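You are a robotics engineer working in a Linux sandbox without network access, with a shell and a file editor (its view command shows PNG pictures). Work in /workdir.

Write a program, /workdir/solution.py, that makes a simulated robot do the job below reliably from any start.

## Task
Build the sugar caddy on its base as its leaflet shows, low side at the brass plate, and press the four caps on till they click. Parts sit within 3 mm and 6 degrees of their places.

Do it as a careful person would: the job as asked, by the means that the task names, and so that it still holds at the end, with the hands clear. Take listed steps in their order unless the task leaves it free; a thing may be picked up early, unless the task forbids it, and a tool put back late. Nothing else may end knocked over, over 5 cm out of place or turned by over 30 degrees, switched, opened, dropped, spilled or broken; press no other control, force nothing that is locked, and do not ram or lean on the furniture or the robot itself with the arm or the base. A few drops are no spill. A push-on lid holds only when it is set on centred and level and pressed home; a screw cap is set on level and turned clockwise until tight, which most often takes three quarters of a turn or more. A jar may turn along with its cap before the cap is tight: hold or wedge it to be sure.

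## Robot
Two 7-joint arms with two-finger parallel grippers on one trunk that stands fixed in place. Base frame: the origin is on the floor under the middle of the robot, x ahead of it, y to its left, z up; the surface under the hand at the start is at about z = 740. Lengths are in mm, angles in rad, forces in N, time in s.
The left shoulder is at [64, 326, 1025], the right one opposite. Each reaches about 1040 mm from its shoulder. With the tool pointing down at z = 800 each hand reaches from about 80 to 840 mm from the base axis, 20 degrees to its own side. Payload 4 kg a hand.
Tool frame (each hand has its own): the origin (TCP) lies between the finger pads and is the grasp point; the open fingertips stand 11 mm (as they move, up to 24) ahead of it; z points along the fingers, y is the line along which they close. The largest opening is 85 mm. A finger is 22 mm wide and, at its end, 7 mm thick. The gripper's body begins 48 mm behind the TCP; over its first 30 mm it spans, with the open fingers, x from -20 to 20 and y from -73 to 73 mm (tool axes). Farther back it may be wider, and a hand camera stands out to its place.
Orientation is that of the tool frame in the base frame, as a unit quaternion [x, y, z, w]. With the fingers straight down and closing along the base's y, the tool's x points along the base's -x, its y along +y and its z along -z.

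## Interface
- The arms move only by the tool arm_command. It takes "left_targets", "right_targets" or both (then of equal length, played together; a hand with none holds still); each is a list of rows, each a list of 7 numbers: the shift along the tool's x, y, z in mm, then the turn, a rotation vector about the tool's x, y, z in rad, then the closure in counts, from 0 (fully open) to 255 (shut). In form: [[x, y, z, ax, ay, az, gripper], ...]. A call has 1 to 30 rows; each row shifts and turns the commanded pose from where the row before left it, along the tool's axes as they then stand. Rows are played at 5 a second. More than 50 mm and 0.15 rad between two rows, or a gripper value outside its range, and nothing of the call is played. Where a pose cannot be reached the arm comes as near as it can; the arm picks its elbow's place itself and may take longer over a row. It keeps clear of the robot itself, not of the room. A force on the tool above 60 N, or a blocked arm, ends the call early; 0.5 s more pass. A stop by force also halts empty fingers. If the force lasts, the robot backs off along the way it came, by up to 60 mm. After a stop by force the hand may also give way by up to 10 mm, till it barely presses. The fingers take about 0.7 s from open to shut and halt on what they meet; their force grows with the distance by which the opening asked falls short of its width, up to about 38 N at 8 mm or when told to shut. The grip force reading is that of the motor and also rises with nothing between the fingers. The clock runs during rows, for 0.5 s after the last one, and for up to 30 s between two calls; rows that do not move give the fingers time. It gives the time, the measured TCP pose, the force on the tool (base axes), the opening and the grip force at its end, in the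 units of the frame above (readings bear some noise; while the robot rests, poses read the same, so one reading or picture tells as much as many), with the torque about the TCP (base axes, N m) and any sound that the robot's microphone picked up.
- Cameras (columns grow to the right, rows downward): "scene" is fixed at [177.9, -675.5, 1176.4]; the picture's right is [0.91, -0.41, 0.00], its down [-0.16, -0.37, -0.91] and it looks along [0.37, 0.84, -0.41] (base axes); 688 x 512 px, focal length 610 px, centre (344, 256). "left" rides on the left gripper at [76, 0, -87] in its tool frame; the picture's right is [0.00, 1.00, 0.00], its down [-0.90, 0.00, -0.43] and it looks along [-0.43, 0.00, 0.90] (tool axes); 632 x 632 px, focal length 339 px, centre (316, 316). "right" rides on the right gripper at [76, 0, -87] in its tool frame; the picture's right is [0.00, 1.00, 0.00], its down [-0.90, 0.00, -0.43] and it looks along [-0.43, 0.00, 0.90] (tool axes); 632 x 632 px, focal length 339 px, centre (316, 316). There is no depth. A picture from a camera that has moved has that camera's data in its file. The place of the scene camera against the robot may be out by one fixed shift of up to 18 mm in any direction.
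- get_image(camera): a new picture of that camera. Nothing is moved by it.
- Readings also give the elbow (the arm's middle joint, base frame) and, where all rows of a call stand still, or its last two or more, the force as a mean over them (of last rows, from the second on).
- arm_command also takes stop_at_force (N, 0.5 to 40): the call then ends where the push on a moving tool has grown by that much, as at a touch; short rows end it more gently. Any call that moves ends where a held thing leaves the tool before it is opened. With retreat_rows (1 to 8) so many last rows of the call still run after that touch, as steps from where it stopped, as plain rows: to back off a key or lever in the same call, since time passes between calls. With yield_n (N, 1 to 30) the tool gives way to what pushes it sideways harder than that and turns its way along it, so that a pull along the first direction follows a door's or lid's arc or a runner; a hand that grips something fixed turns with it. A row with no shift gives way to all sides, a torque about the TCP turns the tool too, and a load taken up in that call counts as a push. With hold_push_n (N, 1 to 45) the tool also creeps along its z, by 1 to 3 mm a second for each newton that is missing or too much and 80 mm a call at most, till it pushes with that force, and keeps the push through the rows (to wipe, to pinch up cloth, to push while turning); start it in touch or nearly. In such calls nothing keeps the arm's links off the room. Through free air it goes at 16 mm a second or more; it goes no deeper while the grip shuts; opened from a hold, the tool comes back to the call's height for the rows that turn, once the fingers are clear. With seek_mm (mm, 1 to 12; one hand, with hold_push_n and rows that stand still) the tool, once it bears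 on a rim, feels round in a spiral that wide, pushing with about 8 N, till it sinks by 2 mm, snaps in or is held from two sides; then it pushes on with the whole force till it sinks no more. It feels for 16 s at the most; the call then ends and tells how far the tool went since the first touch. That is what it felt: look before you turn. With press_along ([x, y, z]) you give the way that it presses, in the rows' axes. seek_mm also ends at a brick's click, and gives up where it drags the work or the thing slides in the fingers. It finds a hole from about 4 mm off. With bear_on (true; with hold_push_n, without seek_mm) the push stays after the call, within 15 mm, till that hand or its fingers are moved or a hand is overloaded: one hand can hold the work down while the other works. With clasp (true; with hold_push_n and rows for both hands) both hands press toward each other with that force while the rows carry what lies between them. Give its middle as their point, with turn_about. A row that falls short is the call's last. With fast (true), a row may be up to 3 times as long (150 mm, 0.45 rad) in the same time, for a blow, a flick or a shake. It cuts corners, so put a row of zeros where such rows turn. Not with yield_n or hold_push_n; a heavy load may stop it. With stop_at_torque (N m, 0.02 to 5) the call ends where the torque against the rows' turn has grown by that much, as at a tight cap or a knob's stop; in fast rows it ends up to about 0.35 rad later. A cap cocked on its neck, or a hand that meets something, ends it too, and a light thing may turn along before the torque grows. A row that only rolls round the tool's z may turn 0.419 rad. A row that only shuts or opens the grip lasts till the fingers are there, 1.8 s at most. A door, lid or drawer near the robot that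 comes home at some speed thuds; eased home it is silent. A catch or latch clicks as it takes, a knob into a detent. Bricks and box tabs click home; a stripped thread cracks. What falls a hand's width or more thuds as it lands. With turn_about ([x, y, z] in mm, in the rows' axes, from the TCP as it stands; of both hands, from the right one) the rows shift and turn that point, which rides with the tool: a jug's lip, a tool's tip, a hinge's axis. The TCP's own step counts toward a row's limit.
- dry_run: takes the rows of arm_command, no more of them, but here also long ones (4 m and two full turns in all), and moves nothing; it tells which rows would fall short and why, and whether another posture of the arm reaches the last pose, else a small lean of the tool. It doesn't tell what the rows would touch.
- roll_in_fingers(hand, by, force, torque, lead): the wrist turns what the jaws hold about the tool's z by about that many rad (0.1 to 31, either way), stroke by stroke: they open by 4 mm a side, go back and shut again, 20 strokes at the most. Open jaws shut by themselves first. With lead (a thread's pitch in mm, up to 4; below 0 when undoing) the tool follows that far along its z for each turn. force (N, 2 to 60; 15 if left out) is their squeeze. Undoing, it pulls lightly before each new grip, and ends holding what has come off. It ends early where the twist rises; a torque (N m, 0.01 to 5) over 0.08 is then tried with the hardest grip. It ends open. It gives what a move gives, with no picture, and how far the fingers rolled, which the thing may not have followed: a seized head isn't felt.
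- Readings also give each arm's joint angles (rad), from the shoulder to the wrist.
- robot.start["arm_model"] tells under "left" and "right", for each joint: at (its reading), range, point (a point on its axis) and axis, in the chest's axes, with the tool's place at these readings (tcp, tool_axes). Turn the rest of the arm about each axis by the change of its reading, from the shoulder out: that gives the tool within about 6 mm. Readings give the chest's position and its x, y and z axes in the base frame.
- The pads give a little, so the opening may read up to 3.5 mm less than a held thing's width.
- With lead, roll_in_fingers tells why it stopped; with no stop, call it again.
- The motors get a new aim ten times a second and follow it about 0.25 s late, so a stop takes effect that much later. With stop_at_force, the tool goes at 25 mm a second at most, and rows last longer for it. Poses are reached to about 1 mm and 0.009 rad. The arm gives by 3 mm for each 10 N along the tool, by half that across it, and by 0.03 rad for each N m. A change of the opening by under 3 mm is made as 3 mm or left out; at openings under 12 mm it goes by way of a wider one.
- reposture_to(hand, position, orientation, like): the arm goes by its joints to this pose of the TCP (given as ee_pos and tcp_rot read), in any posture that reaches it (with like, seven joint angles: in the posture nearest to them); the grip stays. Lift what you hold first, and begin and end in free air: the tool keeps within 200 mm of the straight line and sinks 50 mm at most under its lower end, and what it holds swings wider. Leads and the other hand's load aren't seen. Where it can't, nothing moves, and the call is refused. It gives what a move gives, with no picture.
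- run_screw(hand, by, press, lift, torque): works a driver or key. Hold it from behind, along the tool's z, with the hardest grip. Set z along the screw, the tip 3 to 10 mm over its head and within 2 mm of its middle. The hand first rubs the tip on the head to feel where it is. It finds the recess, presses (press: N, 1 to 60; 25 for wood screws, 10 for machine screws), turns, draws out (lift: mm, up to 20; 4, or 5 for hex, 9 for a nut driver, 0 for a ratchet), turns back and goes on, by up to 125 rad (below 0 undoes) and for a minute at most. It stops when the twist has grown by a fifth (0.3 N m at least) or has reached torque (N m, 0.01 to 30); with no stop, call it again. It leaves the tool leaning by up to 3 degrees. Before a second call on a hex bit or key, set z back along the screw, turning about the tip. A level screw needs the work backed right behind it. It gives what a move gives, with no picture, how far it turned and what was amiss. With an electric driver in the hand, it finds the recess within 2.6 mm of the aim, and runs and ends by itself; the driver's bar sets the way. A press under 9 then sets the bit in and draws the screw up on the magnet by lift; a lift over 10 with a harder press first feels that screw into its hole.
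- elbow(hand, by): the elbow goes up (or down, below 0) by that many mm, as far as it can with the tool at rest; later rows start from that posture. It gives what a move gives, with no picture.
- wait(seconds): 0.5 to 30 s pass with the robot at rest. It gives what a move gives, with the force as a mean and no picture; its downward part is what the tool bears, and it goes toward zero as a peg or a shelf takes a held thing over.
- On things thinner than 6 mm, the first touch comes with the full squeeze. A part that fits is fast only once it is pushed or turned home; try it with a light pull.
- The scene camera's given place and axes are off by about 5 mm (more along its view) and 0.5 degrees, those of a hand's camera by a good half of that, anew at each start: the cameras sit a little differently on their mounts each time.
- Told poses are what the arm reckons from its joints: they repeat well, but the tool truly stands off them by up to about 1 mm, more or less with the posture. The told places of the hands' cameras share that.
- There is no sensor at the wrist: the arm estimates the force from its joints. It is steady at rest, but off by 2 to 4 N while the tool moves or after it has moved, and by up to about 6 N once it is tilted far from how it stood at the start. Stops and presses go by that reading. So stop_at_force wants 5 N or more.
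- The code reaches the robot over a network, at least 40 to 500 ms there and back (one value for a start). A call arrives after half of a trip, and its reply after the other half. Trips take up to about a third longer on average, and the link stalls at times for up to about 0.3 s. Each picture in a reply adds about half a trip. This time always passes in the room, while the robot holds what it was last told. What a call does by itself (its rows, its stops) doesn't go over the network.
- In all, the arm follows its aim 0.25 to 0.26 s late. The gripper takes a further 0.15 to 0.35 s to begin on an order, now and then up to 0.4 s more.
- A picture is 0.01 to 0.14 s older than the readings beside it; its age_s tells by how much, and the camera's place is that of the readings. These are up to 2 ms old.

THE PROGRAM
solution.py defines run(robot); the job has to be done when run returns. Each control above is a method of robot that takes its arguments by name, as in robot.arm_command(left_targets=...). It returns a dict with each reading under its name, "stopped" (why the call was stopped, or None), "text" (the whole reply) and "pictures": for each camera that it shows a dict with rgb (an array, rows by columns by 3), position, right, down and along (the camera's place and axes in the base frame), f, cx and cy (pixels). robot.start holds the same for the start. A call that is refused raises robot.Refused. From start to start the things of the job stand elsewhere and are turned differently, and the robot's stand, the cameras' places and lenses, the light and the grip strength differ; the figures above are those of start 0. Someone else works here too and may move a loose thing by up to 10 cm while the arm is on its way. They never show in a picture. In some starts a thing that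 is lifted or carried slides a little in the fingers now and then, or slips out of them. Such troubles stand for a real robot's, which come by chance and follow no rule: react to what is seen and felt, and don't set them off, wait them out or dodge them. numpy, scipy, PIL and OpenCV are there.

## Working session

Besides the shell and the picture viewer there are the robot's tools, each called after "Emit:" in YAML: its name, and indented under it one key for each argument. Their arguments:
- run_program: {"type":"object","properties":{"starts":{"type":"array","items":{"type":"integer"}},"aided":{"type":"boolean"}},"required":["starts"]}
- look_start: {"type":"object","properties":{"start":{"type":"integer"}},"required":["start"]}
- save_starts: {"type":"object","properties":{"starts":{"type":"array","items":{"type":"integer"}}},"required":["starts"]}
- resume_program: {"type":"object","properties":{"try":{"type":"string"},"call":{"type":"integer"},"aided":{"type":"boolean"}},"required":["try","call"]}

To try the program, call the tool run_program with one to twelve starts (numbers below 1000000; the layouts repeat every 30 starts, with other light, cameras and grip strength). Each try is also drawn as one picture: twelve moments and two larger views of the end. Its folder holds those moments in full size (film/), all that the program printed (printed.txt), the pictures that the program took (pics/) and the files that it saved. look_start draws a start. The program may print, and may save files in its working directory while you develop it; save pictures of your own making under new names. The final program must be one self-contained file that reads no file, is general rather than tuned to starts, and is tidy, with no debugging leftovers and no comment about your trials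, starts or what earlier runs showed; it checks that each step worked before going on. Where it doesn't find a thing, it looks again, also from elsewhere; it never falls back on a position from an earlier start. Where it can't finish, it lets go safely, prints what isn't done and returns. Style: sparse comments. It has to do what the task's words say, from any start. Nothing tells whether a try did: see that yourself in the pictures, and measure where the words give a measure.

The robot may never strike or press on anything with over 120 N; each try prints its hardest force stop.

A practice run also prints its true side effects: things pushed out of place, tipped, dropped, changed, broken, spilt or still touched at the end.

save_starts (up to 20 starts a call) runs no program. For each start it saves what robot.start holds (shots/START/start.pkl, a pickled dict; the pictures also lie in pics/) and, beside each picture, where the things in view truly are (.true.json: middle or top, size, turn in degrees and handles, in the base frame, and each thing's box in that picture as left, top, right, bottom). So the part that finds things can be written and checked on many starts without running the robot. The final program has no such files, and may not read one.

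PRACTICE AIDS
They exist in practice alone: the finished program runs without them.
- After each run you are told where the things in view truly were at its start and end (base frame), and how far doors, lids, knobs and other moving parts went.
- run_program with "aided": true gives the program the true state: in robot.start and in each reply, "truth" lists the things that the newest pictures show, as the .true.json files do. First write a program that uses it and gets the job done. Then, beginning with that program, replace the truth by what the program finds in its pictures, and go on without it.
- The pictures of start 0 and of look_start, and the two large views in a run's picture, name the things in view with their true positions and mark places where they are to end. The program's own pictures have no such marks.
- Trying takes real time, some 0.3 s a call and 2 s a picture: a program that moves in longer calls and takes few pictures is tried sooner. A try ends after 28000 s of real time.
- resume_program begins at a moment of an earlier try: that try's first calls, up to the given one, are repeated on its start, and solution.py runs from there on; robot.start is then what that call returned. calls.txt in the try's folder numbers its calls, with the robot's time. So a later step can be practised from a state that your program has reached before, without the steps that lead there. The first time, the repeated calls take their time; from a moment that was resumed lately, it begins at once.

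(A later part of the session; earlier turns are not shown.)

```bash
cd /workdir; cat src/60_find.py src/65_fallen.py
```

```text
# ---------------------------------------------------------------- finding things

CELL = 3.0
GRID = np.stack(np.meshgrid(np.arange(140, 820, CELL), np.arange(-780, 720, CELL), indexing="ij"), -1)


def hues(rgb):
    """Yellowness and redness."""
    r, g, b = np.moveaxis(np.log(rgb + 8), -1, 0)
    return g - b, r - g


def colours(view):
    """Masks of the kit's materials, told apart by their hue against the table's grey."""
    if view.masks is None:
        yellow, red = hues(cv2.GaussianBlur(view.smooth, (0, 0), 0.7))
        uv = view.project(np.c_[GRID[45:165:3, ::3].reshape(-1, 2), np.full(40 * 167, TABLE)])
        y, r = (view.read(uv[view.shows(uv)], image) for image in (yellow, red))
        if len(y) > 50:
            grey = y + r < np.percentile(y + r, 20) + 0.06
            yellow, red = yellow - np.median(y[grey]), red - np.median(r[grey])
        brass = (yellow > 0.22) & (red < 0.37 * yellow)
        reddish = (red > 0.07) & (red > 0.8 * yellow)
        pale = (yellow > 0.14) & ~brass & ~reddish
        masks = {"brass": brass, "pale": pale, "red": reddish, "wood": pale | reddish,
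                 "dark": reddish & (red > 0.95 * yellow)}
        view.masks = {name: mask.astype(np.float32) for name, mask in masks.items()}
    return view.masks


def uncovered(view, bodies):
    """The pixels that neither the gripper nor one of the bodies covers."""
    mask = view.blocked.astype(np.uint8)
    for body in bodies:
        X = apply(body.T, body.shape.corners)
        if apply(inv(view.T), X)[:, 2].min() > 10:
            cv2.fillConvexPoly(mask, cv2.convexHull(view.project(X).round().astype(np.int32)), 1)
    mask[[0, -1]] = mask[:, [0, -1]] = 1
    return 1 - cv2.dilate(mask, np.ones((3, 3), np.uint8)).astype(np.float32)


def evidence(views, colour, heights, known=()):
    """For each cell of the table, from -1 to 1: do the views show this colour at these heights over it?"""
    votes, count = np.zeros(GRID.shape[:2], np.float32), 0.3 * len(heights)
    for view in views:
        free = uncovered(view, known)
        both = np.dstack([(2 * colours(view)[colour] - 1) * free, free])
        for z in heights:
            seen = view.read(view.project(np.dstack([GRID, np.full(GRID.shape[:2], z)])), both)
            votes, count = votes + seen[..., 0], count + seen[..., 1]
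    return (votes / count).astype(np.float32)


def peaks(score, number, apart):
    """The best cells that lie some way apart."""
    score, found = score.copy(), []
    for _ in range(number):
        i = np.unravel_index(score.argmax(), score.shape)
        found.append((i, float(score[i])))
        score[norm(GRID - GRID[i]) < apart] = -9
    return found


def match(layers, yaws, z, number=3):
    """The best poses of a pattern; each layer is a map with the probe points and their weights."""
    best, best_yaw = np.full(GRID.shape[:2], -9.0), np.zeros(GRID.shape[:2])
    n, m = best.shape
    layers = [(np.pad(image, 80), points, weights) for image, points, weights in layers]
    for yaw in yaws:
        score = np.zeros((n, m), np.float32)
        for image, points, weights in layers:
            cells = (points @ shift(yaw=yaw)[:2, :2].T / CELL).round().astype(int) + 80
            for (i, j), weight in zip(cells, weights):
                score += float(weight) * image[i:i + n, j:j + m]
        best_yaw[score > best] = yaw
        best = np.maximum(best, score)
    return [shift(*GRID[i], z, best_yaw[i]) for i, _ in peaks(best, number, 10)]


def rim_points(x, y):
    corners = box(-x, x, -y, y)
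    return np.vstack([np.linspace(p, q, 15) for p, q in zip(corners, np.roll(corners, -1, axis=0))])


def best_fit(views, bodies, scene, poses, sigma):
    """Tries the bodies, led by the first, at each pose and leaves them where the edges fit best."""
    tried = []
    for T in poses:
        move_bodies(bodies, T @ inv(bodies[0].T))
        fit = fit_edges(views, bodies, scene, T, sigma)
        tried.append((fit.support * (fit.count > 30), bodies[0].T))
    support, T = max(tried, key=lambda t: t[0])
    move_bodies(bodies, T @ inv(bodies[0].T))
    return support


def nearest(views, p, number=3):
    """The views that show a point from closest by."""
    views = [view for view in views if view.shows(view.project(p), 15)]
    return sorted(views, key=lambda view: norm(view.T[:3, 3] - p))[:number]


def over(body, X, margin):
    """Which points lie over or under the body, or within the margin of that."""
    return (abs(apply(inv(body.T), X)[..., :2]) < body.shape.high[:2] + margin).all(-1)


def find_base(views, bodies, scene, yaws):
    """Locates the base, which leads the bodies, with all that stands on it."""
    image = evidence(views, "wood", [TABLE + BASE_THICK], scene)
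    points = np.vstack([rim_points(135, 95), rim_points(100, 60), rim_points(147, 107)])
    poses = match([(image, points, np.repeat((1, 0.3, -1), 60))], yaws, TABLE + BASE_THICK)
    return best_fit(nearest(views, poses[0][:3, 3]), bodies, scene, poses, (4, 4, 1.5, 0.002, 0.002, 0.025))


def find_rack(views, names, scene):
    """A rack, followed by its boards, and how well they fit."""
    boards = [Body(name, SHAPES[name], shift(y=RACK_PITCH * k)) for k, name in enumerate(names)]
    layers = []
    for body in boards:
        half, y = body.shape.high[0], body.T[1, 3]
        for share in (-0.8, 0, 0.8):
            x = share * half + np.linspace(-12, 12, 7)
            x = np.r_[x, np.sign(share) * (half + np.array([7, 12]))] if share else x
            image = evidence(views, "red" if "divider" in body.name else "pale",
                             [RACK_FLOOR + top_of(body.name, share * half) - 2], scene)
            layers.append((image, np.c_[x, np.full(len(x), y)], np.where(abs(x) < half, 1, -1)))
    poses = match(layers, np.radians(np.arange(-180, 180, 3)), RACK_FLOOR)
    views = nearest(views, apply(poses[0], (0, 1.5 * RACK_PITCH, 40)))
    bodies = [Body("rack", SHAPES["rack"], np.eye(4))] + boards
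    return bodies, best_fit(views, bodies, scene, poses, (4, 4, 1.5, 0.002, 0.002, 0.025))


def fit_post(views, post, scene):
    """Shifts and turns a standing post onto the edges, grooves and all, and tells how well it fits."""
    start, tried = post.T, []
    for turn in (0, PI / 4, PI / 8, -PI / 8):
        best_fit(views, [post], scene, [start @ shift(yaw=turn)], (2.5, 2.5, 0.8, 0.002, 0.002, 0.12))
        quarters = [post.T @ shift(yaw=k * PI / 2) for k in range(4)]
        tried.append((best_fit(views, [post], scene, quarters, (0.8, 0.8, 0.8, 0.002, 0.002, 0.03)), post.T))
        if tried[-1][0] > 0.88:
            break
    support, T = max(tried, key=lambda t: t[0])
    post.T = levelled(T, start[2, 3])
    return support


def find_posts(views, scene, wanted, base=None):
    """Posts that stand on the table, or else on the base, and are not in the scene yet, the surest first."""
    floor = TABLE + BASE_THICK * bool(base)
    image = evidence(views, "dark", floor + np.array([12, 30, 48]), [body for body in scene if body is not base])
    if base:
        image[~over(base, np.dstack([GRID, image]), 0)] = -1
    spots = [np.r_[GRID[i], floor] for i, score in peaks(cv2.blur(image, (9, 9)), wanted + 2, 32) if score > 0.1]
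    stand_ins = [Body("short post", SHAPES["short post"], shift(*p)) for p in spots[:wanted]]
    found = []
    for k, p in enumerate(spots):
        if near := nearest(views, p + (0, 0, 64)):
            kinds = [Body(name, SHAPES[name], shift(*p)) for name in ("short post", "tall post")]
            others = scene + stand_ins[:k] + stand_ins[k + 1:]
            found.append(max(((fit_post(near, post, others), post) for post in kinds), key=lambda t: t[0]))
    return sorted(found, key=lambda t: -t[0])


def find_caps(views, scene, wanted):
    image = cv2.blur(evidence(views, "brass", [TABLE + 8], scene), (9, 9))
    found = []
    for i, score in peaks(image, wanted + 2, 28):
        cap, near = Body("cap", SHAPES["cap"], np.eye(4)), nearest(views, np.r_[GRID[i], TABLE + 8])
        if score > 0.2 and near:
            found.append((best_fit(near, [cap], scene, [shift(*GRID[i], TABLE)], (2.5, 2.5, 0.8) + (1e-3,) * 3), cap))
            cap.T = levelled(cap.T, TABLE)
    return sorted(found, key=lambda t: -t[0])


def plate_contrast(view, T, scene):
    """How much yellower the middle of the base's face at -y is than its flanks; None if it is hidden."""
    X = np.array([(x, -101, z) for x in np.arange(-110, 111, 2.0) for z in (-6, -9, -12)])
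    x = abs(X[:, 0])
    X = apply(T, X)
    yellow, red = hues(view.read(view.project(X)))
    ok = view.clear(X, scene)
    middle, flanks = ((yellow - 1.5 * red)[ok & where] for where in (x < 42, x > 52))
    return np.median(middle) - np.median(flanks) if min(len(middle), len(flanks)) > 40 else None


# ---------------------------------------------------------------- finding a part that has fallen

def gradients(view):
    """The slopes of the three colours' logarithms, along the picture's right and down."""
    image = np.log(view.smooth + 25)
    return [cv2.Sobel(image, cv2.CV_32F, *order, scale=1 / 8) for order in ((1, 0), (0, 1))]


def edge_cloud(views, scene, rack_x):
    """Points in space on the edges that the views agree on and that belong to nothing known."""
    slopes, heights, found = [gradients(view) for view in views], TABLE + np.arange(-3, 130, 1.5), []
    for view, (gx, gy) in zip(views, slopes):
        grain = max(np.median(np.hypot(gx, gy).max(-1)), 0.003)
        ridges = cv2.Canny(*((20 * g / grain).astype(np.int16) for g in (gx, gy)), 45, 80, L2gradient=True)
        by_kit = cv2.dilate(colours(view)["wood"] + colours(view)["brass"], np.ones((7, 7), np.uint8))
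        uv = np.argwhere((ridges * by_kit > 0) & ~view.blocked)[:, ::-1].astype(float)
        if len(uv) < 50:
            continue
        uv = uv[::len(uv) // 6000 + 1]
        here = np.stack([view.read(uv, gx), view.read(uv, gy)], -1)
        normal = np.linalg.svd(here)[2][:, 0]
        a, b, c = (norm(view.read(uv + k * normal, gx) * normal[:, :1] + view.read(uv + k * normal, gy) * normal[:, 1:])
                   for k in (-1, 0, 1))
        uv += normal * (0.5 * (c - a) / np.maximum(2 * b - a - c, 1e-6)).clip(-1, 1)[:, None]
        X = view.on_plane(uv[:, None], heights[:, None])
        here = np.concatenate([view.read(uv, gx), view.read(uv, gy), 0.05 * np.log(view.read(uv) + 25)], -1)[:, None]
        cost = 0
        for other, (ox, oy) in zip(views, slopes):
            if other is not view:
                at = other.project(X)
                there = np.concatenate([other.read(at, ox), other.read(at, oy), 0.05 * np.log(other.read(at) + 25)], -1)
                miss = norm(there - here) / (norm(there[..., :6]) + norm(here[..., :6]) + 0.005)
                cost = cost + np.where(other.shows(at), np.minimum(miss, 0.7), 0.5) / (len(views) - 1)
        k, i = cost[:, 1:-1].argmin(1) + 1, np.arange(len(uv))
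        rival = np.where(abs(np.arange(len(heights)) - k[:, None]) > 5, cost, 1).min(1)
        found.append(X[i, k][(cost[i, k] < 0.35) & (rival > cost[i, k] + 0.08)])
    trees, X = [cKDTree(X) for X in found], np.vstack(found + [np.zeros((0, 3))])
    X = X[sum((tree.query(X)[0] < 1.8 for tree in trees), np.zeros(len(X))) > 2]
    X = X[(X[:, 2] > TABLE + 4) & (X[:, 0] > 60) & (depth_behind(X, rack_x) > -18)]
    X = X[gaps(X, scene, 4) > 3]
    _, cell, count = np.unique((X / 2.5).round(), axis=0, return_inverse=True, return_counts=True)
    return np.stack([np.bincount(cell.ravel(), v, len(count)) for v in X.T], -1) / count[:, None]


def tangents(X):
    """The points that lie on lines, and the lines' directions."""
    near = cKDTree(X).query_ball_point(X, 8)
    rows = []
    for p, group in zip(X, near):
        if len(group) > 4:
            middle = X[group].mean(0)
            _, spread, axes = np.linalg.svd(X[group] - middle, full_matrices=False)
            if spread[1] < 0.35 * spread[0]:
                rows.append(np.r_[middle + axes[0] * ((p - middle) @ axes[0]), axes[0]])
    return np.reshape(rows, (-1, 6))


def pair_frames(A, B):
    """For pairs of points with directions: a frame at the first, and what the second looks like in it."""
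    d = B[:, :3] - A[:, :3]
    x = A[:, 3:] * np.where((d * A[:, 3:]).sum(1, keepdims=True) < 0, -1, 1)
    z = np.cross(x, d)
    along, off = (d * x).sum(1), norm(z)
    z /= off[:, None] + 1e-9
    F = np.tile(np.eye(4), (len(A), 1, 1))
    F[:, :3] = np.stack([x, np.cross(z, x), z, A[:, :3]], -1)
    looks = np.c_[0.5 * along, off, 10 * abs(np.einsum("ni,nij->nj", B[:, 3:], F[:, :3, :3]))]
    keep = (off > 15) & (along > 4)
    return F[keep], looks[keep]


def register(shape, cloud, number=14):
    """Distinct poses that lay the shape's upper edges on many points of the cloud, the best first."""
    lines = tangents(cloud) if len(cloud) > 20 else cloud[:0]
    if len(lines) < 15:
        return []
    rng = np.random.default_rng(0)
    model = np.c_[shape.points, shape.dirs][shape.convex]
    frames, looks = pair_frames(*model[rng.integers(len(model), size=(2, 120000))])
    A, B = lines[rng.integers(len(lines), size=(2, 20000))]
    close = norm(A[:, :3] - B[:, :3]) < 0.8 * norm(shape.high - shape.low)
    seen, wanted = (v[:500] for v in pair_frames(A[close], B[close]))
    if not len(seen):
        return []
    miss, k = cKDTree(looks).query(wanted, 30)
    poses = (seen[:, None] @ np.linalg.inv(frames[k]))[miss < 4]
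    low = shape.low - 4
    cells = np.stack(np.meshgrid(*map(np.arange, low, shape.high + 5), indexing="ij"), -1)
    gap, index = cKDTree(model[:, :3]).query(cells, distance_upper_bound=5)
    pull = (shape.out[shape.convex][index % len(model)], np.exp(-0.5 * (gap / 1.8) ** 2))
    sample, scores = rng.permutation(cloud)[:400], []
    for T in np.array_split(poses, len(poses) // 500 + 1):
        at = ((sample - T[:, None, :3, 3]) @ T[:, :3, :3] - low).round().astype(int)
        at = tuple(np.moveaxis(at.clip(0, np.array(gap.shape) - 1), -1, 0))
        upward = (pull[0][at] * T[:, None, 2, :3]).sum(-1) > -0.3
        scores.append((pull[1][at] * upward).sum(1))
    found = []
    for T in poses[np.argsort(-np.concatenate(scores))[:600]]:
        corners = apply(T, [shape.low, shape.high, (shape.low[0], *shape.high[1:])])
        if len(found) < number and all(abs(corners - other).max() > 9 for _, other in found):
            found.append((T, corners))
    return [T for T, _ in found]


def middle_of(body):
    return body.T @ shift(*(body.shape.low + body.shape.high) / 2)


def fit_freely(views, body, scene, slack):
    """Fits a body that may lie any way, within about so many mm."""
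    size = np.maximum(body.shape.high - body.shape.low, 150 if body.name == "cap" else 30) / 2
    sigma = slack * np.r_[1, 1, 1, 1 / np.maximum(np.roll(size, 1), np.roll(size, 2))]
    return fit_edges(views, [body], scene, middle_of(body), sigma)


def guess_cap(views, cloud):
    """Poses with every tilt, where the cloud has most points on brass."""
    for view in views:
        cloud = cloud[view.read(view.project(cloud), cv2.dilate(colours(view)["brass"], np.ones((9, 9), np.uint8))) > 0.5]
    near = max(cKDTree(cloud).query_ball_point(cloud, 24), key=len, default=[])
    if len(near) < 12:
        return []
    p = (cloud[near].min(0) + cloud[near].max(0)) / 2
    return [shift(*p, 2 * PI * k / n) @ pose(rot=(tilt, 0, 0)) @ shift(z=-7)
            for tilt, n in ((0, 1), (PI, 1), (PI / 4, 6), (PI / 2, 8)) for k in range(n)]


def guess_fallen(views, cloud, name, scene):
    """Likely poses of a part that lies anyhow, the best first."""
    if name == "cap":
        return guess_cap(views, cloud)
    tried = []
    for T in register(SHAPES[name], cloud):
        body = Body(name, SHAPES[name], T)
        support = fit_freely(views[::2], body, scene, 1.5).support
        if support > 0.6 and lowest(body) > TABLE - 8:
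            tried.append((support, body.T))
    return [T for _, T in sorted(tried, key=lambda t: -t[0])[:3]]


def lowest(body):
    return apply(body.T, body.shape.corners)[:, 2].min()


def dowel_contrast(views, post, scene):
    """How much brighter the place of the post's dowel is than what is beside it."""
    p, found = apply(post.T, (0, 0, top_of(post.name) + 4)), [0.0]
    for view in views:
        ray = (view.T[:3, 3] - p) / norm(view.T[:3, 3] - p)
        side = np.cross(ray, post.T[:3, 2])
        if view.clear(np.array([p + 6 * ray]), scene + [post])[0]:
            a, b, c = np.log(view.read(view.project(p + np.outer((-8, 0, 8), side / norm(side))))[:, 0] + 25)
            found.append(np.tanh((b - max(a, c)) / 0.2))
    return float(np.mean(found))


def right_way_up(views, cap, scene):
    """From -1 to 1: is it the dome that shines and the underside that is evenly lit?"""
    ring, votes, weight = np.vstack([circle(r, 16) for r in (7.5, 9.5, 11.5)]), 0.0, 0.2
    for view in views:
        eye = apply(inv(cap.T), view.T[:3, 3])
        facing, X = eye[2] / norm(eye), apply(cap.T, np.c_[ring, np.full(48, 13.0 * (eye[2] > 0))])
        seen = view.clear(X, [body for body in scene if body is not cap])
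        if abs(facing) > 0.3 and seen.sum() > 24:
            low, high = np.percentile(np.log(view.read(view.project(X[seen]))[:, 0] + 10), (15, 85))
            note("face", facing, high - low)  # DEV
            votes, weight = votes + facing * np.tanh((high - low - 0.25) / 0.08), weight + abs(facing)
    return votes / weight


def turned_over(name):
    return pose((0, 0, top_of(name)), (PI, 0, 0))


def settle_fallen(views, name, poses, scene):
    """The best of the poses by views from all round; posts and caps are also tried the other way up."""
    tried = []
    for T in poses:
        body = Body(name, SHAPES[name], T)
        support = fit_freely(views, body, scene, 2.5).support
        tried.append((support + 0.15 * (name == "cap" and abs(T[2, 2]) > 0.9), support, body))
    _, support, body = max(tried, key=lambda t: t[0])
    if width_of(name) > THICK:
        tried, T, clue = [], body.T, right_way_up if name == "cap" else dowel_contrast
        for end, k in itertools.product((np.eye(4), turned_over(name)), range(1 if name == "cap" else 4)):
            body = Body(name, SHAPES[name], T @ end @ shift(yaw=k * PI / 2))
            support = fit_freely(views, body, scene, 1).support
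            tried.append((support + 0.2 * clue(views, body, scene), support, body))
        note("ends", " ".join("%.2f/%.2f" % t[:2] for t in tried))  # DEV
        _, support, body = max(tried, key=lambda t: t[0])
    return support, body
```

```bash
cd /workdir; cat src/70_plan.py
```

```text
# ---------------------------------------------------------------- choosing a hand and a grasp

CLEAR_Z = TABLE + 145
SKIM = 40.0
PULL_HEIGHT, PULL_DEEPER = 7.0, 11.0


def open_width(name):
    return width_of(name) + (9 if width_of(name) == THICK else 12)


@functools.lru_cache(maxsize=64)
def hand_points(opening):
    """Points all over the gripper, its camera and the wrist, in the tool frame."""
    blocks = gripper_blocks(opening) + [np.array(list(itertools.product(*sides)), float) for sides in (
        ((20, 110), (-35, 35), (-78, -130)), ((-60, 0), (-30, 30), (-85, -130)))]
    lines = [np.linspace(p, q, 2 + int(norm(q - p) / 9)) for block in blocks
             for p, q in itertools.combinations(block, 2)]
    rings = [np.c_[circle(48), np.full(12, z)] for z in range(-90, -340, -30)]
    return np.unique(np.vstack(lines + rings).round(), axis=0)


def depth_behind(X, rack_x):
    """How far each point stays in front of the leaflet and its stand, which lean away behind the racks."""
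    h = X[:, 2] - TABLE
    return rack_x + np.minimum(115 + 0.55 * h, 195) + 5 * np.maximum(h - 280, 0) - X[:, 0]


def room_behind(X, rack_x):
    return depth_behind(X, rack_x).min()


def cells(X):
    """The grid's row and column under each point."""
    return ((X[..., :2] - GRID[0, 0]) / CELL).round().astype(np.int32).clip(0, np.array(GRID.shape[:2]) - 1)


def relief(scene):
    """For each cell of the table, the height of whatever stands on it or close by."""
    heights = np.full(GRID.shape[:2], TABLE, np.float32)
    for X in sorted((apply(body.T, body.shape.corners) for body in scene), key=lambda X: X[:, 2].max()):
        cv2.fillConvexPoly(heights, cv2.convexHull(cells(X)[:, ::-1].astype(np.int32)), X[:, 2].max())
    return cv2.dilate(heights, cv2.getStructuringElement(cv2.MORPH_ELLIPSE, (15, 15)))


def heights_under(X, heights):
    return heights[tuple(np.moveaxis(cells(X), -1, 0))]


def low_routes(hand, T, turn, heights, rack_x):
    """Ways to T that keep a load just above the heights, first those on which a slip would do least harm."""
    load = apply(hand.hold, np.vstack([hand.load.shape.corners, hand.load.shape.points])[::5])
    X, found = np.vstack([load, hand_points(hand.opening)[::4]]), []
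    least = min(0, *(room_behind(apply(P, X), rack_x) for P in (hand.T, T))) - 3
    straight = between(hand.T, T, turn, step=999, swing=0.02)
    for dx, dy, share in itertools.product((0, -60, 60, -120), (0, -60, 60, -130, 130, -260, 260), (0.5, 0, 1)):
        via = straight[int(share * (len(straight) - 1))].copy()
        via[:3, 3] = (hand.T + T)[:3, 3] / 2 + (dx, dy, 0)
        path = [hand.T] + between(hand.T, via, share * turn, 30) + between(via, T, (1 - share) * turn, 30)
        Y = np.array([apply(at_height(P, 0), X) for P in path])
        z = (heights_under(Y, heights) - Y[..., 2]).max(1)
        z[[0, -1]] = np.maximum(z[[0, -1]], (hand.T[2, 3], T[2, 3]))
        k = np.arange(len(z))
        z = (ndimage.maximum_filter1d(z, 3) - 30 * abs(k[:, None] - k)).max(1)
        Y[..., 2] += z[:, None]
        if room_behind(Y.reshape(-1, 3), rack_x) > least:
            (front, _, foot), back = Y[:, :len(load)].min(1).T, Y[:, :len(load), 0].max(1)
            beyond = np.maximum(rack_x - 280 - front, back - rack_x - 130).clip(None, 0)
            risk = ((foot - TABLE + 20) ** 2 * (1 + 4 * np.exp(beyond / 50))).sum()
            found.append((risk, [at_height(P, height) for P, height in zip(path, z)]))
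    for _, path in sorted(found, key=lambda way: way[0])[:9:4]:
        yield between(hand.T, path[0], step=30) + path[1:] + between(path[-1], T, step=30)


def high_routes(hand, T, turn, rack_x):
    """Ways to T that go up, across over everything on the table, and down."""
    X = hand_points(hand.opening)[::4]
    if hand.load:
        X = np.vstack([X, apply(hand.hold, hand.load.shape.corners)])
    z = CLEAR_Z - min((X @ P[2, :3]).min() for P in [hand.T, DOWN] + between(hand.T, T, step=999))
    A, B = ends = [at_height(P, max(z, P[2, 3])) for P in (hand.T, T)]
    least = min(0, *(room_behind(apply(P, X), rack_x) for P in (hand.T, A, B, T))) - 3
    detours = [[shift(x=min(0, x - P[0, 3])) @ P for P in ends] for x in (420, 350)]
    detours.append([tool_pose((400, P[1, 3], P[2, 3] + 40), heading_of(P)) for P in ends])
    for across in [between(A, B, turn)] + [between(A, C) + between(C, D, turn) + between(D, B) for C, D in detours]:
        if all(room_behind(apply(P, X), rack_x) > least for P in across):
            yield between(hand.T, A) + across + between(B, T)


def crowding(gap):
    return max(0, (7 - gap) / 4) ** 2 + 20 * (gap < 0.5)


def pose_cost(T, points, scene, rack_x):
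    """What it costs that a hand at T comes close to the bodies or to the leaflet."""
    X = apply(T, points)
    near = [body for body in scene if norm(body.T[:2, 3] - T[:2, 3]) < 300]
    return crowding(min(gaps(X, near, 7).min(), room_behind(X, rack_x) + 20))


def pair_cost(hand, A, points_a, B, points_b):
    """What it costs that this hand is at A while the other one is at B."""
    gap = cKDTree(apply(A, points_a)).query(apply(B, points_b), distance_upper_bound=40)[0].min()
    wrists = hand.sign * (apply(A, (0, 0, -WRIST)) - apply(B, (0, 0, -WRIST)))[1]
    return crowding((gap - 8) / 2) + max(0, (200 - wrists) / 50) ** 2


def grasps(name):
    """Tool poses in a part's frame, each with a cost."""
    if name == "cap":
        options = [(h, tilt, 25.0 + 11 * abs(tilt), 10 * abs(tilt)) for h in range(0, 360, 30)
                   for tilt in (0, 0.12, -0.12)]
    elif "post" in name:
        options = [(h, tilt, top_of(name) - 2, 3 * abs(tilt) + 2 * (tilt < 0)) for h in range(0, 360, 90)
                   for tilt in (0, 0.22, 0.44, -0.22, -0.44)]
    else:
        options = [(h, tilt, top_of(name) + (7 if name == "long divider" else 3), cost) for h in (0, 180)
                   for tilt, cost in ((0.4, 0), (0.22, 0.7), (0, 2), (-0.22, 4), (-0.4, 5))]
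    return [(tool_pose((0, 0, z), np.radians(h), tilt), cost) for h, tilt, z, cost in options]


def twins(name):
    """The turns about the vertical that leave a part as it is."""
    if name == "cap":
        return [shift(yaw=k * PI / 6) for k in range(12)]
    return [shift(yaw=a) for a in (0, PI)[:2 if name in ("front board", "back board", "long divider") else 1]]


class Plan:
    def __init__(self, cost, hand, part, grasp, place):
        self.cost, self.hand, self.part, self.grasp, self.place = cost, hand, part, grasp, place
        self.origin = part.T

    def resembles(self, other):
        return (self.hand is other.hand and self.part.name == other.part.name
                and abs(self.place @ self.grasp - other.place @ other.grasp).max() < 0.3
                and norm(self.origin[:3, 3] - other.origin[:3, 3]) < 10)


def plans(hands, parts, places, base, scene, rack_x):
    """All ways to bring one of the parts to one of the places on the base, the easiest first."""
    name = parts[0].name
    points, known = hand_points(open_width(name)), {}

    def cost_at(T, part):
        key = (id(part), T.round(2).tobytes())
        if key not in known:
            cost = pose_cost(T, points, [body for body in scene if body is not part], rack_x)
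            known[key] = [cost + max(hand.strain(shift(z=z) @ T) for z in (0, 70, 140)) for hand in hands]
        return known[key]

    found = []
    for part, (grasp, cost) in itertools.product(parts, grasps(name)):
        take = [0] * len(hands) if part.fallen else cost_at(part.T @ grasp, part)
        for place in (p @ twin for p in places for twin in twins(name)):
            put = cost_at(base @ place @ grasp, None)
            found += [Plan(cost + a + b, hand, part, grasp, place) for hand, a, b in zip(hands, take, put)]
    return sorted(found, key=lambda plan: plan.cost)


def caps_next(caps, places):
    """The caps and the places to choose from: short posts first, and for them the nearest caps."""
    short = [T for T in places if T[1, 3] < 0]
    tall = [T for T in places if T[1, 3] > 0]
    returned = [cap for cap in caps if cap.for_tall_post]
    if returned and tall:
        return returned, tall
    if short:
        return sorted(caps, key=lambda cap: cap.T[0, 3])[:len(short)], short
    return caps, tall


def pulling_plans(hands, cap, base, scene, rack_x):
    """Ways for one hand to grip a cap on a short post while the other holds the front board down beside it."""
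    x = apply(inv(base), cap.T[:3, 3])[0]
    outward = yaw_of(base) + PI * (x < 0)
    grips = [(tool_pose(apply(cap.T, (0, 0, PULL_HEIGHT)), outward + PI + turn, -lean), lean + abs(turn))
             for turn in (0, -0.5, 0.5) for lean in (0, 0.15, 0.3)]
    holds = [(tips_on(apply(base, (x - np.sign(x) * reach, -HALF_Y, 46)), outward + turn, -lean), reach / 40 + lean)
             for reach in (48, 60) for turn in (0, -0.5, 0.5) for lean in (0.4, 0.5, 0.6)]
    wide, shut = (X[X[:, 2] < -30][::3] for X in (hand_points(open_width("cap")), hand_points(0)))
    found = []
    for puller, holder in itertools.permutations(hands):
        firsts = [(puller.strain(A) + pose_cost(shift(z=-PULL_DEEPER) @ A, wide, scene, rack_x) + cost, A)
                  for A, cost in grips]
        seconds = [(holder.strain(B) + pose_cost(B, shut, scene, rack_x) + cost, B) for B, cost in holds]
        found += [(a + b + pair_cost(puller, shift(z=-PULL_DEEPER) @ A, wide, B, shut), puller, A, holder, B)
                  for (a, A), (b, B) in itertools.product(firsts, seconds) if a + b < 15]
    return [way[1:] for way in sorted(found, key=lambda way: way[0])]


def free_spots(scene, rack_x, number=3):
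    """Roomy places on the table, among the things that stand on it and near the robot's middle."""
    feet = np.vstack([apply(body.T, body.shape.corners)[:, :2] for body in scene])
    hull = cv2.convexHull(feet.astype(np.float32))
    score = np.full(GRID.shape[:2], -9.0)
    for i in itertools.product(range(0, len(GRID), 6), range(0, GRID.shape[1], 6)):
        x, y = GRID[i]
        if x < rack_x + 20 and abs(y) < 400 and cv2.pointPolygonTest(hull, (x, y), True) > -10:
            room = gaps(np.array([(x, y, TABLE + z) for z in (10, 40, 70)]), scene, 65).min()
            score[i] = min(room, 65) - 0.05 * np.hypot(x - 420, y) if room > 35 else -9
    return [GRID[i] for i, value in peaks(score, number, 70) if value > 0]


# ---------------------------------------------------------------- taking up a part that has fallen

def pinches(name):
    """Frames in a part whose y is a line to close the fingers along, each with the part's width there."""
    if name == "cap":
        return [(shift(yaw=k * PI / 6) @ shift(x, 0, 7), 30.0) for k in range(6) for x in (-10, 0, 10)]
    if "post" in name:
        return [(shift(z=z, yaw=yaw), 28.0) for z in np.linspace(12, top_of(name) - 10, 5) for yaw in (0, PI / 2)]
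    half, slope = SHAPES[name].high[0], top_of(name, 1) - top_of(name)
    by_faces = [(shift(x, 0, z), THICK) for x in np.linspace(22 - half, half - 22, 7) for z in (10, top_of(name, x) - 10)]
    by_edges = [(pose((x, 0, top_of(name, x) / 2), (0, -slope / 2, 0)) @ pose(rot=(PI / 2, 0, 0)), top_of(name, x))
                for x in ((-52, 52) if half < 100 else (-85, -62, 62, 85))]
    return by_faces + by_edges


def catch_width(width):
    return min(width + 10, 85)


def hand_gap(T, points, scene):
    X = apply(T, points)
    return min(X[:, 2].min() - TABLE, gaps(X, [b for b in scene if norm(b.T[:2, 3] - T[:2, 3]) < 300], 7).min())


def catches(hands, part, scene, rack_x):
    """All ways to grip the part as it lies: cost, hand, grasp and width, the easiest first."""
    pad, found = np.array(list(itertools.product(range(-10, 11, 2), [0], np.arange(-29.5, 0)))), []
    core, least = (Shape([], plain=[([circle(3.5)], 1, 11)]), 30) if part.name == "cap" else (part.shape, 60)
    for (frame, width), flip, angle in itertools.product(pinches(part.name), (0, PI), np.arange(24) * PI / 12):
        tips = frame @ pose(rot=(0, angle, 0)) @ shift(yaw=flip)
        if (part.T @ tips)[2, 2] > -0.45:
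            continue
        shut, wide = hand_points(width), hand_points(catch_width(width))
        for depth in (16, 11, 7, 3, 1, 0, -1, -3):
            area = 2 * core.contains(apply(tips @ shift(z=depth), pad)).sum()
            grasp = tips @ shift(z=depth - tip_reach(width))
            T = part.T @ grasp
            if area < least or min(hand.strain(T) for hand in hands) > 6 or (gap := hand_gap(T, shut, scene)) < 0.8:
                continue
            gap = min(gap + 2, *(hand_gap(T @ shift(z=-back), wide, scene + [part]) for back in (0, 20, 45)))
            if gap > 0.8 and (room := room_behind(apply(T, wide), rack_x)) > -42:
                cost = 4.5 * least / area + crowding(gap) / 2 + norm((T - middle_of(part))[:2, 3]) / 80 - min(room, 0) / 10
                found += [(cost + max(hand.strain(shift(z=z) @ T) for z in (0, 140)), hand, grasp, width)
                          for hand in hands]
                break
    return sorted((catch for catch in found if catch[0] < 14), key=lambda catch: catch[0])


def stands(hand, grasp, width, spots, scene, rack_x):
    """Upright poses on the spots for a part in this grasp, each with its cost."""
    points = hand_points(catch_width(width))
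    drop = max(0, 2 - apply(grasp, points)[:, 2].min())
    if drop > 35 or grasp[2, 2] > -0.4:
        return []
    poses = [(max(hand.strain(shift(z=z) @ T @ grasp) for z in (0, 100)), T)
             for T in (shift(*p, TABLE, k * PI / 6) for p in spots for k in range(12))]
    return [(strain + drop / 2 + pose_cost(T @ grasp, points, scene, rack_x), T)
            for strain, T in sorted(poses, key=lambda way: way[0])[:14]]


def free_slots(hand, grasp, width, racks, scene, rack_x):
    """Poses in the racks' empty slots for a board in this grasp, each with its cost."""
    if width > THICK or grasp[2, 2] > -0.7:
        return []
    boards = [body for body in scene if body.name != "rack"]
    slots = [rack.T @ shift(y=k * RACK_PITCH, yaw=yaw) for rack in racks for k in range(4) for yaw in (0, PI)]
    return [(2 + max(hand.strain(shift(z=z) @ T @ grasp) for z in (0, 120)) + abs(hand.shoulder[1] - T[1, 3]) / 300
             + pose_cost(T @ grasp, hand_points(18), scene, rack_x), T)
            for T in slots if gaps(apply(T, [(x, 0, 20) for x in range(-120, 121, 20)]), boards, 8).min() > 7]


def meetings(giver, held, width, plan, heights, rack_x):
    """Poses in mid-air at which a part can pass from the giver's grasp to the plan's, each with its cost."""
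    a, b = held[:3, 2], plan.grasp[:3, 2]
    if not -0.8 < a @ b < 0.6:
        return []
    ours = apply(held, hand_points(catch_width(width))[::2])
    theirs = apply(plan.grasp, hand_points(open_width(plan.part.name))[::2])
    theirs = np.vstack([theirs, theirs + (0, 0, 25)])
    gap = cKDTree(ours).query(theirs, distance_upper_bound=30)[0].min()
    if gap < 7:
        return []
    up, across = -(a + b) / norm(a + b), giver.sign * (b - a) / norm(b - a)
    frame = np.eye(4)
    frame[:3] = np.c_[np.cross(across, up), across, up, (held + plan.grasp)[:3, 3] / 2]
    X, found = np.vstack([ours[::3], theirs[::3], plan.part.shape.corners]), []
    for back, lean, turn in itertools.product((160, 90, 20), (0, -0.4, -0.8), (0, -0.5, 0.5)):
        M = pose((rack_x - back, 0, 0), (0, lean, 0)) @ shift(yaw=turn) @ inv(frame)
        Y = apply(M, X)
        z = (heights_under(Y, heights) - Y[:, 2]).max() + 15
        M = shift(z=z) @ M
        cost = giver.strain(M @ held) + plan.hand.strain(M @ plan.grasp) + abs(lean) + abs(turn) + (z - TABLE) / 150
        found.append((cost + crowding(gap / 2) + crowding(room_behind(apply(M, X), rack_x)), M))
    return found
```

```bash
cd /workdir; sed -n 1,420p src/80_job.py
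```

```text
# ---------------------------------------------------------------- the job

SURVEY = ((420, 480), (480, 240), (400, 0))
ROUGH = (3.5, 3.5, 1.2, 0.002, 0.002, 0.012)
CLOSE = (0.8, 0.8, 0.6, 0.001, 0.001, 0.002)


class Job:
    def __init__(self, robot):
        self.robot = robot
        self.hands = [Hand(robot, "left"), Hand(robot, "right")]
        self.base = Body("base", SHAPES["base"], np.eye(4))
        self.built, self.loose, self.racks, self.parked = [], [], [], []
        self.rack_x = 400.0
        self.plan, self.failed, self.setbacks, self.tall_caps = None, [], 0, 0
        self.missed, self.lost_at = [], np.array([400.0, 0.0])
        self.worker = self.hands[0]
        self.found = self.looked_over = False

    @property
    def caddy(self):
        return [self.base] + self.built

    @property
    def scene(self):
        return self.caddy + self.racks + self.loose + [hand.load for hand in self.hands if hand.load]

    @property
    def posts(self):
        return [body for body in self.built if "post" in body.name]

    @property
    def nearest_hands(self):
        return sorted(self.hands, key=lambda hand: hand in self.parked)

    # ------------------------------------------------------------ moving

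    def routes(self, hand, T):
        if hand.load:
            heights = relief([body for body in self.scene if body is not hand.load]) + SKIM
        for turn in hand.turns(T):
            if hand.load:
                yield from low_routes(hand, T, turn, heights, self.rack_x)
            yield from high_routes(hand, T, turn, self.rack_x)

    def drive(self, hand, T, onward=None):
        """Takes the hand to T, if there is a way there, and one from there to the onward pose."""
        for path in self.routes(hand, T):
            if hand.reaches(path + [T if onward is None else onward]):
                self.parked = [other for other in self.parked if other is not hand]
                self.check(hand, hand.play(path))
                return norm(hand.T[:3, 3] - T[:3, 3]) < 8
        return False

    def travel(self, hand, T, onward=None):
        """Drives with the other hand out of the way, and starts afresh where the elbow has wandered."""
        for other in self.hands:
            if other is not hand or abs(hand.joints[2]) > 1.3 and not hand.load:
                self.park(other)
        if self.drive(hand, T, onward):
            return True
        if hand in self.parked or abs(hand.joints[2]) < (1.3 if hand.load else 0.7):
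            return False
        self.park(hand)
        return self.drive(hand, T, onward)

    def check(self, hand, reply):
        if hand.load and not hand.feels(hand.width):
            raise Setback(f"the {hand.load.name} slipped out of the fingers")
        if reply["stopped"]:
            raise Setback(f"the {hand.side} hand was {reply['stopped']}")

    def park(self, hand):
        if hand in self.parked:
            return
        T = tool_pose((330, 540 * hand.sign, 1060), PI + 0.6 * hand.sign)
        there = self.drive(hand, T)
        if not there:
            hand.line(at_height(hand.T, max(hand.T[2, 3], 1060)))
        if not there or abs(hand.joints[2]) > 0.5:
            note("reposture", hand.side, there, np.array(hand.joints[:3]))  # DEV
            self.check(hand, hand.reposture(T))
        self.parked.append(hand)

    def look_from(self, hand, poses):
        """A picture from the first of the poses that the hand can reach, or None."""
        for T in poses:
            if room_behind(apply(T, hand_points(hand.opening)), self.rack_x) > -10 and self.travel(hand, T):
                return hand.look()
        return None

    # ------------------------------------------------------------ finding the kit

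    def survey(self, attempt):
        """Pictures of the whole table; later attempts take them from other places."""
        views = []
        for hand in self.nearest_hands:
            if not hand.load:
                hand.grip(85)
            for x, y in SURVEY:
                p = (x + 50 * np.sin(2.1 * attempt), (y + 60 * np.sin(4.4 * attempt)) * hand.sign, 1150)
                views.append(self.look_from(hand, [camera_over(p, -hand.sign * PI / 2, t) for t in (0, 0.2)]))
        return [view for view in views if view]

    def scan(self, p, height, spread):
        """Four pictures of the place p from the corners of a square, all taken with the same bearing."""
        for hand in sorted(self.hands, key=lambda hand: (bool(hand.load), -hand.sign * (p[1] - self.base.T[1, 3]))):
            if not hand.load:
                hand.grip(85)
            for heading, tilt in itertools.product((-hand.sign * PI / 2, PI, 0), (0, 0.25)):
                frame = shift(p[0], p[1], TABLE + height, heading)
                poses = [camera_over(apply(frame, (x - (0.12 - tilt) * height, y, 0)), heading, tilt)
                         for x, y in box(-spread, spread, -spread, spread)]
                room = min(room_behind(apply(T, hand_points(85)), self.rack_x) for T in poses)
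                if max(map(hand.strain, poses)) < 1.5 and room > -10 and (first := self.look_from(hand, poses[:1])):
                    views = [first]
                    for T in poses[1:]:
                        self.check(hand, hand.line(T, step=30))
                        views.append(hand.look())
                    return views
        return []

    def calibrate(self, hand, views):
        """Works out how the hand's camera sits on its mount, from pictures of the base taken all round."""
        x, y = self.base.T[:2, 3]
        views = [view for view in views if view.hand is hand]
        for heading, z in ((-hand.sign * PI / 2, 1010), (PI, 1060), (hand.sign * PI / 2, 1030)):
            p = np.array([x - 50 * np.cos(heading), y - 50 * np.sin(heading), z])
            views.append(self.look_from(hand, [camera_over(p - (back, 0, 0), heading, 0.15) for back in (0, 60, 120)]))
        sightings = []
        for view in filter(None, views):
            base = Body("base", SHAPES["base"], self.base.T)
            fit_edges([view], [base], [], base.T, (5, 5, 4, 0.008, 0.008, 0.015))
            fit = fit_edges([view], [base], [], base.T, (5, 5, 5, 0.02, 0.02, 0.02), search=False)
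            note("sight", fit.count, fit.support)  # DEV
            if fit.count > 200 and fit.support > 0.6:
                spread = np.linalg.inv(fit.info / 2 + 1e-4 * np.eye(6)) + np.diag([0.4] * 3 + [0.001] * 3) ** 2
                sightings.append((view.told, inv(view.T) @ base.T, np.linalg.inv(np.linalg.cholesky(spread))))

        def misfit(v):
            T = levelled(self.base.T, TABLE + BASE_THICK) @ shift(*v[6:])
            return np.concatenate([W @ untwist(inv(T) @ told @ twist(v[:6]) @ seen) for told, seen, W in sightings]
                                  + [v / (3, 3, 3, 0.006, 0.006, 0.006, 50, 50, 0.5, 1)])

        best = least_squares(misfit, np.zeros(10), loss="soft_l1", x_scale=[1, 1, 1] + [0.003] * 3 + [1, 1, 1, 0.003])
        note("lens", hand.side, len(sightings), best.x, best.cost)  # DEV
        if len(sightings) < 4 or best.cost > 6 * len(sightings):
            raise Setback(f"the {hand.side} camera's pictures of the base do not agree")
        hand.lens = twist(best.x[:6])
        self.base.T = levelled(self.base.T, TABLE + BASE_THICK) @ shift(*best.x[6:8], 0, best.x[9])

    def find_kit(self, attempt):
        views = self.survey(attempt)
        self.loose, self.racks = [], []
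        if find_base(views, self.caddy, [], np.radians(np.arange(-180, 0, 3))) < 0.4:
            raise Setback("the base was not found")
        self.rack_x = max(self.rack_x, self.base.T[0, 3] - 20)
        for hand in self.nearest_hands:
            self.calibrate(hand, views)
        for view in views:
            view.T = view.told @ view.hand.lens
        for names in RACKS:
            bodies, support = find_rack(views, names, self.scene)
            note("rack", support, bodies[0].T[:3, 3])  # DEV
            if support < 0.55:
                raise Setback("a rack was not found")
            self.racks.append(bodies[0])
            self.loose += bodies[1:]
        self.rack_x = max(rack.T[0, 3] for rack in self.racks)
        self.find_small_parts(views)
        if self.missing():
            raise Setback("not found: " + ", ".join(self.missing()))
        self.find_plate()

    def find_again(self, attempt):
        """Looks for everything that is loose, after something has moved."""
        views = self.survey(attempt)
        before, others = self.base.T, self.racks + [body for body in self.loose if width_of(body.name) == THICK]
        support = best_fit(nearest(views, before[:3, 3]), self.caddy, others, [before], ROUGH)
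        note("base again", support)  # DEV
        if support < 0.6:
            support = find_base(views, self.caddy, others, yaw_of(before) + np.radians(np.arange(-75, 76, 3)))
            note("base moved", support, untwist(inv(before) @ self.base.T))  # DEV
        if support < 0.5:
            move_bodies(self.caddy, before @ inv(self.base.T))
            raise Setback("the base was not found")
        for body in [body for body in self.loose if width_of(body.name) > THICK]:
            near, probe = nearest(views, body.T[:3, 3]), Body(body.name, body.shape, body.T)
            if near and fit_freely(near, probe, [b for b in self.scene if b is not body], 0.7).support < 0.65:
                note("gone", body.name, body.T[:3, 3])  # DEV
                self.loose.remove(body)
        self.find_small_parts(views)
        self.search()

    def missing(self):
        names = [name for name, places, _ in STEPS for _ in places]
        for body in self.scene:
            if body.name in names:
                names.remove(body.name)
        return names

    def add_loose(self, part):
        """Takes note of a loose part; a cap is taken for the tall post's one if that has gone astray."""
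        part.for_tall_post = part.name == "cap" and sum(body.for_tall_post for body in self.scene) < self.tall_caps
        self.loose.append(part)

    def find_small_parts(self, views):
        """Finds the posts and caps that stand upright."""
        on_base = functools.partial(find_posts, base=self.base)
        for find, kind in ((find_posts, "post"), (on_base, "post"), (find_caps, "cap")):
            wanted = sum(kind in name for name in self.missing())
            for support, body in find(views, self.scene, wanted) if wanted else ():
                note("found", body.name, support, body.T[:3, 3], np.degrees(yaw_of(body.T)))  # DEV
                free = gaps(apply(body.T, [(0, 0, 10)]), self.scene, 10)[0] > 8
                if body.name in self.missing() and support > (0.75 if self.found else 0.6) and free:
                    self.add_loose(body)

    def search(self):
        """Goes over the table for fallen parts, till none is missing that the present step needs."""
        tiles = itertools.product((max(self.rack_x - 230, 330), self.rack_x - 40), range(-480, 641, 160))
        tiles, mistaken = [self.lost_at] + sorted(tiles, key=lambda p: norm((p - self.lost_at) * (1.5, 1))), []
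        while due := [name for name, _, _ in self.open_steps()[:1] if name in self.missing()]:
            if not tiles:
                raise Setback(f"a {due[0]} was not found")
            views = self.scan(tiles.pop(0), 300, 28)
            cloud = edge_cloud(views, self.scene, self.rack_x)
            note("tile", len(views), len(cloud))  # DEV
            for name in sorted(self.missing(), key=lambda name: -np.prod(SHAPES[name].high)) if views else ():
                for _ in range(2):
                    poses = guess_fallen(views, cloud[gaps(cloud, self.loose + mistaken, 7) > 6], name, self.scene)
                    if not poses or self.examine(name, poses):
                        break
                    mistaken.append(Body(name, SHAPES[name], poses[0]))

    def examine(self, name, poses):
        """Looks closely at what may be a fallen part; if it is one, takes note of how it lies."""
        p = middle_of(Body(name, SHAPES[name], poses[0]))[:3, 3]
        views = self.scan(p, 270, 65) or self.scan(p, 300, 28)
        support, body = settle_fallen(views, name, poses, self.scene) if views else (0, None)
        note("fallen", name, support, body and middle_of(body)[:3, 3], body and np.degrees(np.arccos(body.T[2, 2])))  # DEV
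        if support < 0.72 or gaps(middle_of(body)[None, :3, 3], self.scene, 3)[0] < 2:
            return False
        body.T = shift(z=max(0, TABLE - lowest(body))) @ body.T
        corners = apply(body.T, body.shape.corners)
        floor = min((TABLE, RACK_FLOOR, TABLE + BASE_THICK), key=lambda z: abs(z - body.T[2, 3]))
        for place in (T @ twin for kind, places, _ in self.open_steps()[:1] if kind == name
                      for T in places for twin in twins(name)):
            if norm(apply(self.base.T @ place, body.shape.corners) - corners).max() < 3.5:
                body.T, body.place = self.base.T @ place, place
                self.built.append(body)
                return True
        body.fallen = norm(apply(levelled(body.T, floor), body.shape.corners) - corners).max() > 4
        if not body.fallen:
            body.T = levelled(body.T, floor)
        self.add_loose(body)
        return True

    def find_plate(self):
        """Looks at the long face nearer the robot, and turns the base's frame so that the plate is at its -y."""
        if self.base.T[0, 1] < 0:
            self.base.T = self.base.T @ shift(yaw=PI)
        for hand, along in itertools.product(self.nearest_hands, (0, 70, -70)):
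            view = self.look_from(hand, [camera_over(apply(self.base.T, (along, -out, 265)), heading, 0.15)
                                         for out in (215, 185) for heading in (-hand.sign * PI / 2, hand.sign * PI / 2)])
            if view:
                self.see_caddy(view, ROUGH)
                contrast = plate_contrast(view, self.base.T, self.loose)
                note("plate", contrast)  # DEV
                if contrast is not None and not 0.03 < contrast < 0.08:
                    self.base.T = self.base.T @ shift(yaw=PI * (contrast < 0.05))
                    return
        raise Setback("the brass plate was not seen")

    # ------------------------------------------------------------ close looks

    def see_caddy(self, view, sigma):
        if sigma is ROUGH:
            move_bodies(self.caddy, levelled(self.base.T, TABLE + BASE_THICK) @ inv(self.base.T))
        before = self.base.T
        fit = fit_edges([view], self.caddy, self.scene, before, sigma)
        note("caddy", fit.support, fit.count, fit.move)  # DEV
        if fit.support < 0.6:
            move_bodies(self.caddy, before @ inv(self.base.T))
            raise Setback("the base is not where it was")

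    def overview(self, hand):
        """Locates the caddy, and each post in its socket, from above."""
        heading, tilt, (x, y) = heading_of(hand.T), tilt_of(hand.T), self.base.T[:2, 3]
        lead = 40 - 230 * np.tan(0.44 - tilt) if tilt > 0.1 else -20
        T = camera_over((x + lead * np.cos(heading), y + lead * np.sin(heading), TABLE + 325), heading, tilt)
        view = self.look_from(hand, [shift(*(share * (hand.T - T)[:2, 3])) @ T for share in (0, 0.3, 0.6, 1)])
        if view is None:
            raise Setback("the caddy cannot be looked at")
        self.see_caddy(view, ROUGH)
        for post in self.posts:
            before = post.T
            fit = fit_edges([view], [post], self.scene, before, (0.4, 0.4, 0.01, 1e-4, 1e-4, 0.01), search=False)
            if fit.count < 60 or fit.support < 0.55:
                post.T = before
        return view

    def see_load(self, hand, view, sideways, upward, tipping=0.004):
        """Measures how the part sits in the fingers; it may have slid down since it was gripped."""
        part, grasp, tried = hand.load, inv(hand.first_hold), []
        for slide in (0, 15) if upward > 2 and part.name != "cap" else (0,):
            part.T = view.tool @ hand.first_hold @ shift(z=-slide)
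            pivot = part.T @ shift(*grasp[:3, 3], heading_of(grasp))
            fit = fit_edges([view], [part], self.scene, pivot, (sideways, 0.3, upward, 0.002, tipping, 0.002))
            note("load", slide, fit.support, fit.count, fit.move)  # DEV
            tried.append((fit.support - slide / 300, part.T))
        part.T = max(tried, key=lambda t: t[0])[1]
        hand.hold = inv(view.tool) @ part.T

    # ------------------------------------------------------------ handling

    def pick(self, plan):
        hand, part = plan.hand, plan.part
        others = [body for body in self.scene if body is not part]
        if hand_gap(part.T @ plan.grasp, hand_points(open_width(part.name)), others) < 0.3:
            part.fallen = True
            raise Rethink(f"there is no room round the {part.name}")
        hand.grip(open_width(part.name))
        depth = top_of(part.name) - apply(plan.grasp, (0, 0, 24))[2]
        if not self.travel(hand, shift(z=depth + 55) @ part.T @ plan.grasp, part.T @ plan.grasp):
            raise Setback(f"the {part.name} is out of reach")
        for rise in (depth + 20, depth + 12):
            view, before = hand.look(), part.T
            if "post" in part.name:
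                support = fit_post([view], part, self.scene)
            else:
                loose, turn = (5, 0.001) if part.name == "cap" else (2, 0.008)
                support = best_fit([view], [part], self.scene, [before], (loose, loose, 0.6, 0.002, 0.002, turn))
            note("see", support, untwist(inv(before) @ part.T))  # DEV
            if support < 0.62:
                self.loose.remove(part)
                self.lost_at = before[:2, 3]
                raise Setback(f"the {part.name} is not where it was")
            part.T = levelled(part.T, before[2, 3])
            if part.name == "cap" and right_way_up([view], part, self.scene) < -0.3:
                part.T, part.fallen = part.T @ turned_over("cap"), True
                raise Rethink("a cap lies upside down")
            if abs(wrap(yaw_of(part.T) - yaw_of(before))) > 0.5:
                raise Rethink(f"the {part.name} faces another way")
            self.check(hand, hand.line(shift(z=rise) @ part.T @ plan.grasp, step=12 if rise > depth + 15 else 4))
        T = part.T @ plan.grasp
        self.check(hand, hand.line(T, step=5, stop_at_force=9))
        hand.grip(0)
        note("gripped", part.name, hand.opening, hand.force, untwist(inv(T) @ hand.T))  # DEV
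        self.loose.remove(part)
        if not hand.feels(width_of(part.name)):
            raise Setback(f"the {part.name} is not between the fingers")
        view = hand.look()
        hand.take(part, inv(plan.grasp) @ shift(z=T[2, 3] - hand.T[2, 3]), width_of(part.name))
        self.see_load(hand, view, 1.0, 0.3)
        hand.first_hold = hand.hold
        self.check(hand, hand.line(shift(z=SKIM) @ hand.T, step=8))

    def aim(self, plan):
        """The part's place on the base; boards and caps go where their posts really stand."""
        T = self.base.T @ plan.place
        if "board" in plan.part.name:
            grooves = np.vstack([apply(inv(T) @ post.T, [(11.5, 0, 60), (0, 11.5, 60)]) for post in self.posts])
            a, b = sorted(grooves[np.argsort(abs(grooves[:, 1]))[:2]], key=lambda p: p[0])
            return T @ shift(*(a + b)[:2] / 2, 0, np.arctan2(*(b - a)[1::-1]))
        if plan.part.name == "cap":
            post = min(self.posts, key=lambda body: norm(body.T[:2, 3] - T[:2, 3]))
            return shift(*(apply(post.T, (0, 0, top_of(post.name))) - T[:3, 3])) @ T
        return T

    def align(self, plan, height, sideways):
        """Brings the part straight above its place, as the hand's camera sees the two."""
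        hand, part = plan.hand, plan.part
        self.check(hand, hand.line(shift(z=height) @ self.aim(plan) @ inv(hand.hold), step=6))
        play = 0.5 if part.name == "cap" else 0.35 if "divider" in part.name else 0.25
        slack = np.array([play, play, 2.5, 0.007, 0.007, play / part.shape.high[0]])
        for turn in range(7):
            view = hand.look()
            self.see_caddy(view, CLOSE)
            self.see_load(hand, view, sideways, 4)
            goal = shift(z=height) @ self.aim(plan)
            move = np.r_[goal[:3, 3] - part.T[:3, 3], untwist(goal @ inv(part.T))[3:]]
            note("align", move)  # DEV
            move *= abs(move) > slack * (1 + 0.2 * turn)
            if not move.any():
                break
            hand.trim(part.T[:3, 3], move * (0.8, 0.8, 1, 1, 1, 0.9))

    def insert(self, plan, entry):
        hand, part = plan.hand, plan.part
        T, thin = self.aim(plan) @ inv(hand.hold), width_of(part.name) == THICK
        if not self.travel(hand, shift(z=entry + (25 if thin else SKIM)) @ T, T):
            raise Setback(f"the place of the {part.name} is out of reach")
        for sideways in (0.15 if thin else 0.5, 1.0, 2.0):
            view = hand.look()
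            self.see_caddy(view, ROUGH)
            self.see_load(hand, view, sideways, 4)
            self.align(plan, entry + (8 if thin else 4), sideways)
            seat = self.aim(plan)[2, 3]
            reply = hand.line(shift(z=seat - 1.5 - part.T[2, 3]) @ hand.T, step=2.5, stop_at_force=7)
            left = part.T[2, 3] - seat
            note("down", left, hand.force, reply["stopped"])  # DEV
            self.check(hand, {"stopped": None})
            if left < min(entry / 2, 9):
                return
            hand.line(shift(z=entry + 15 - left) @ hand.T, step=4)
        raise Setback(f"the {part.name} does not go in")

    def release(self, hand):
        part, hand.load = hand.load, None
        hand.grip(open_width(part.name))
        hand.line(shift(z=45) @ hand.T, step=10)

    def set_down(self, hand, T):
        """Stands the held part on the table or in its rack; False if that is out of reach."""
        part = hand.load
        if not self.travel(hand, shift(z=SKIM) @ T @ inv(hand.hold), shift(z=8) @ T @ inv(hand.hold)):
            return False
        if width_of(part.name) == THICK:
            view, rack = hand.look(), min(self.racks, key=lambda body: norm(body.T[:3, 3] - T[:3, 3]))
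```

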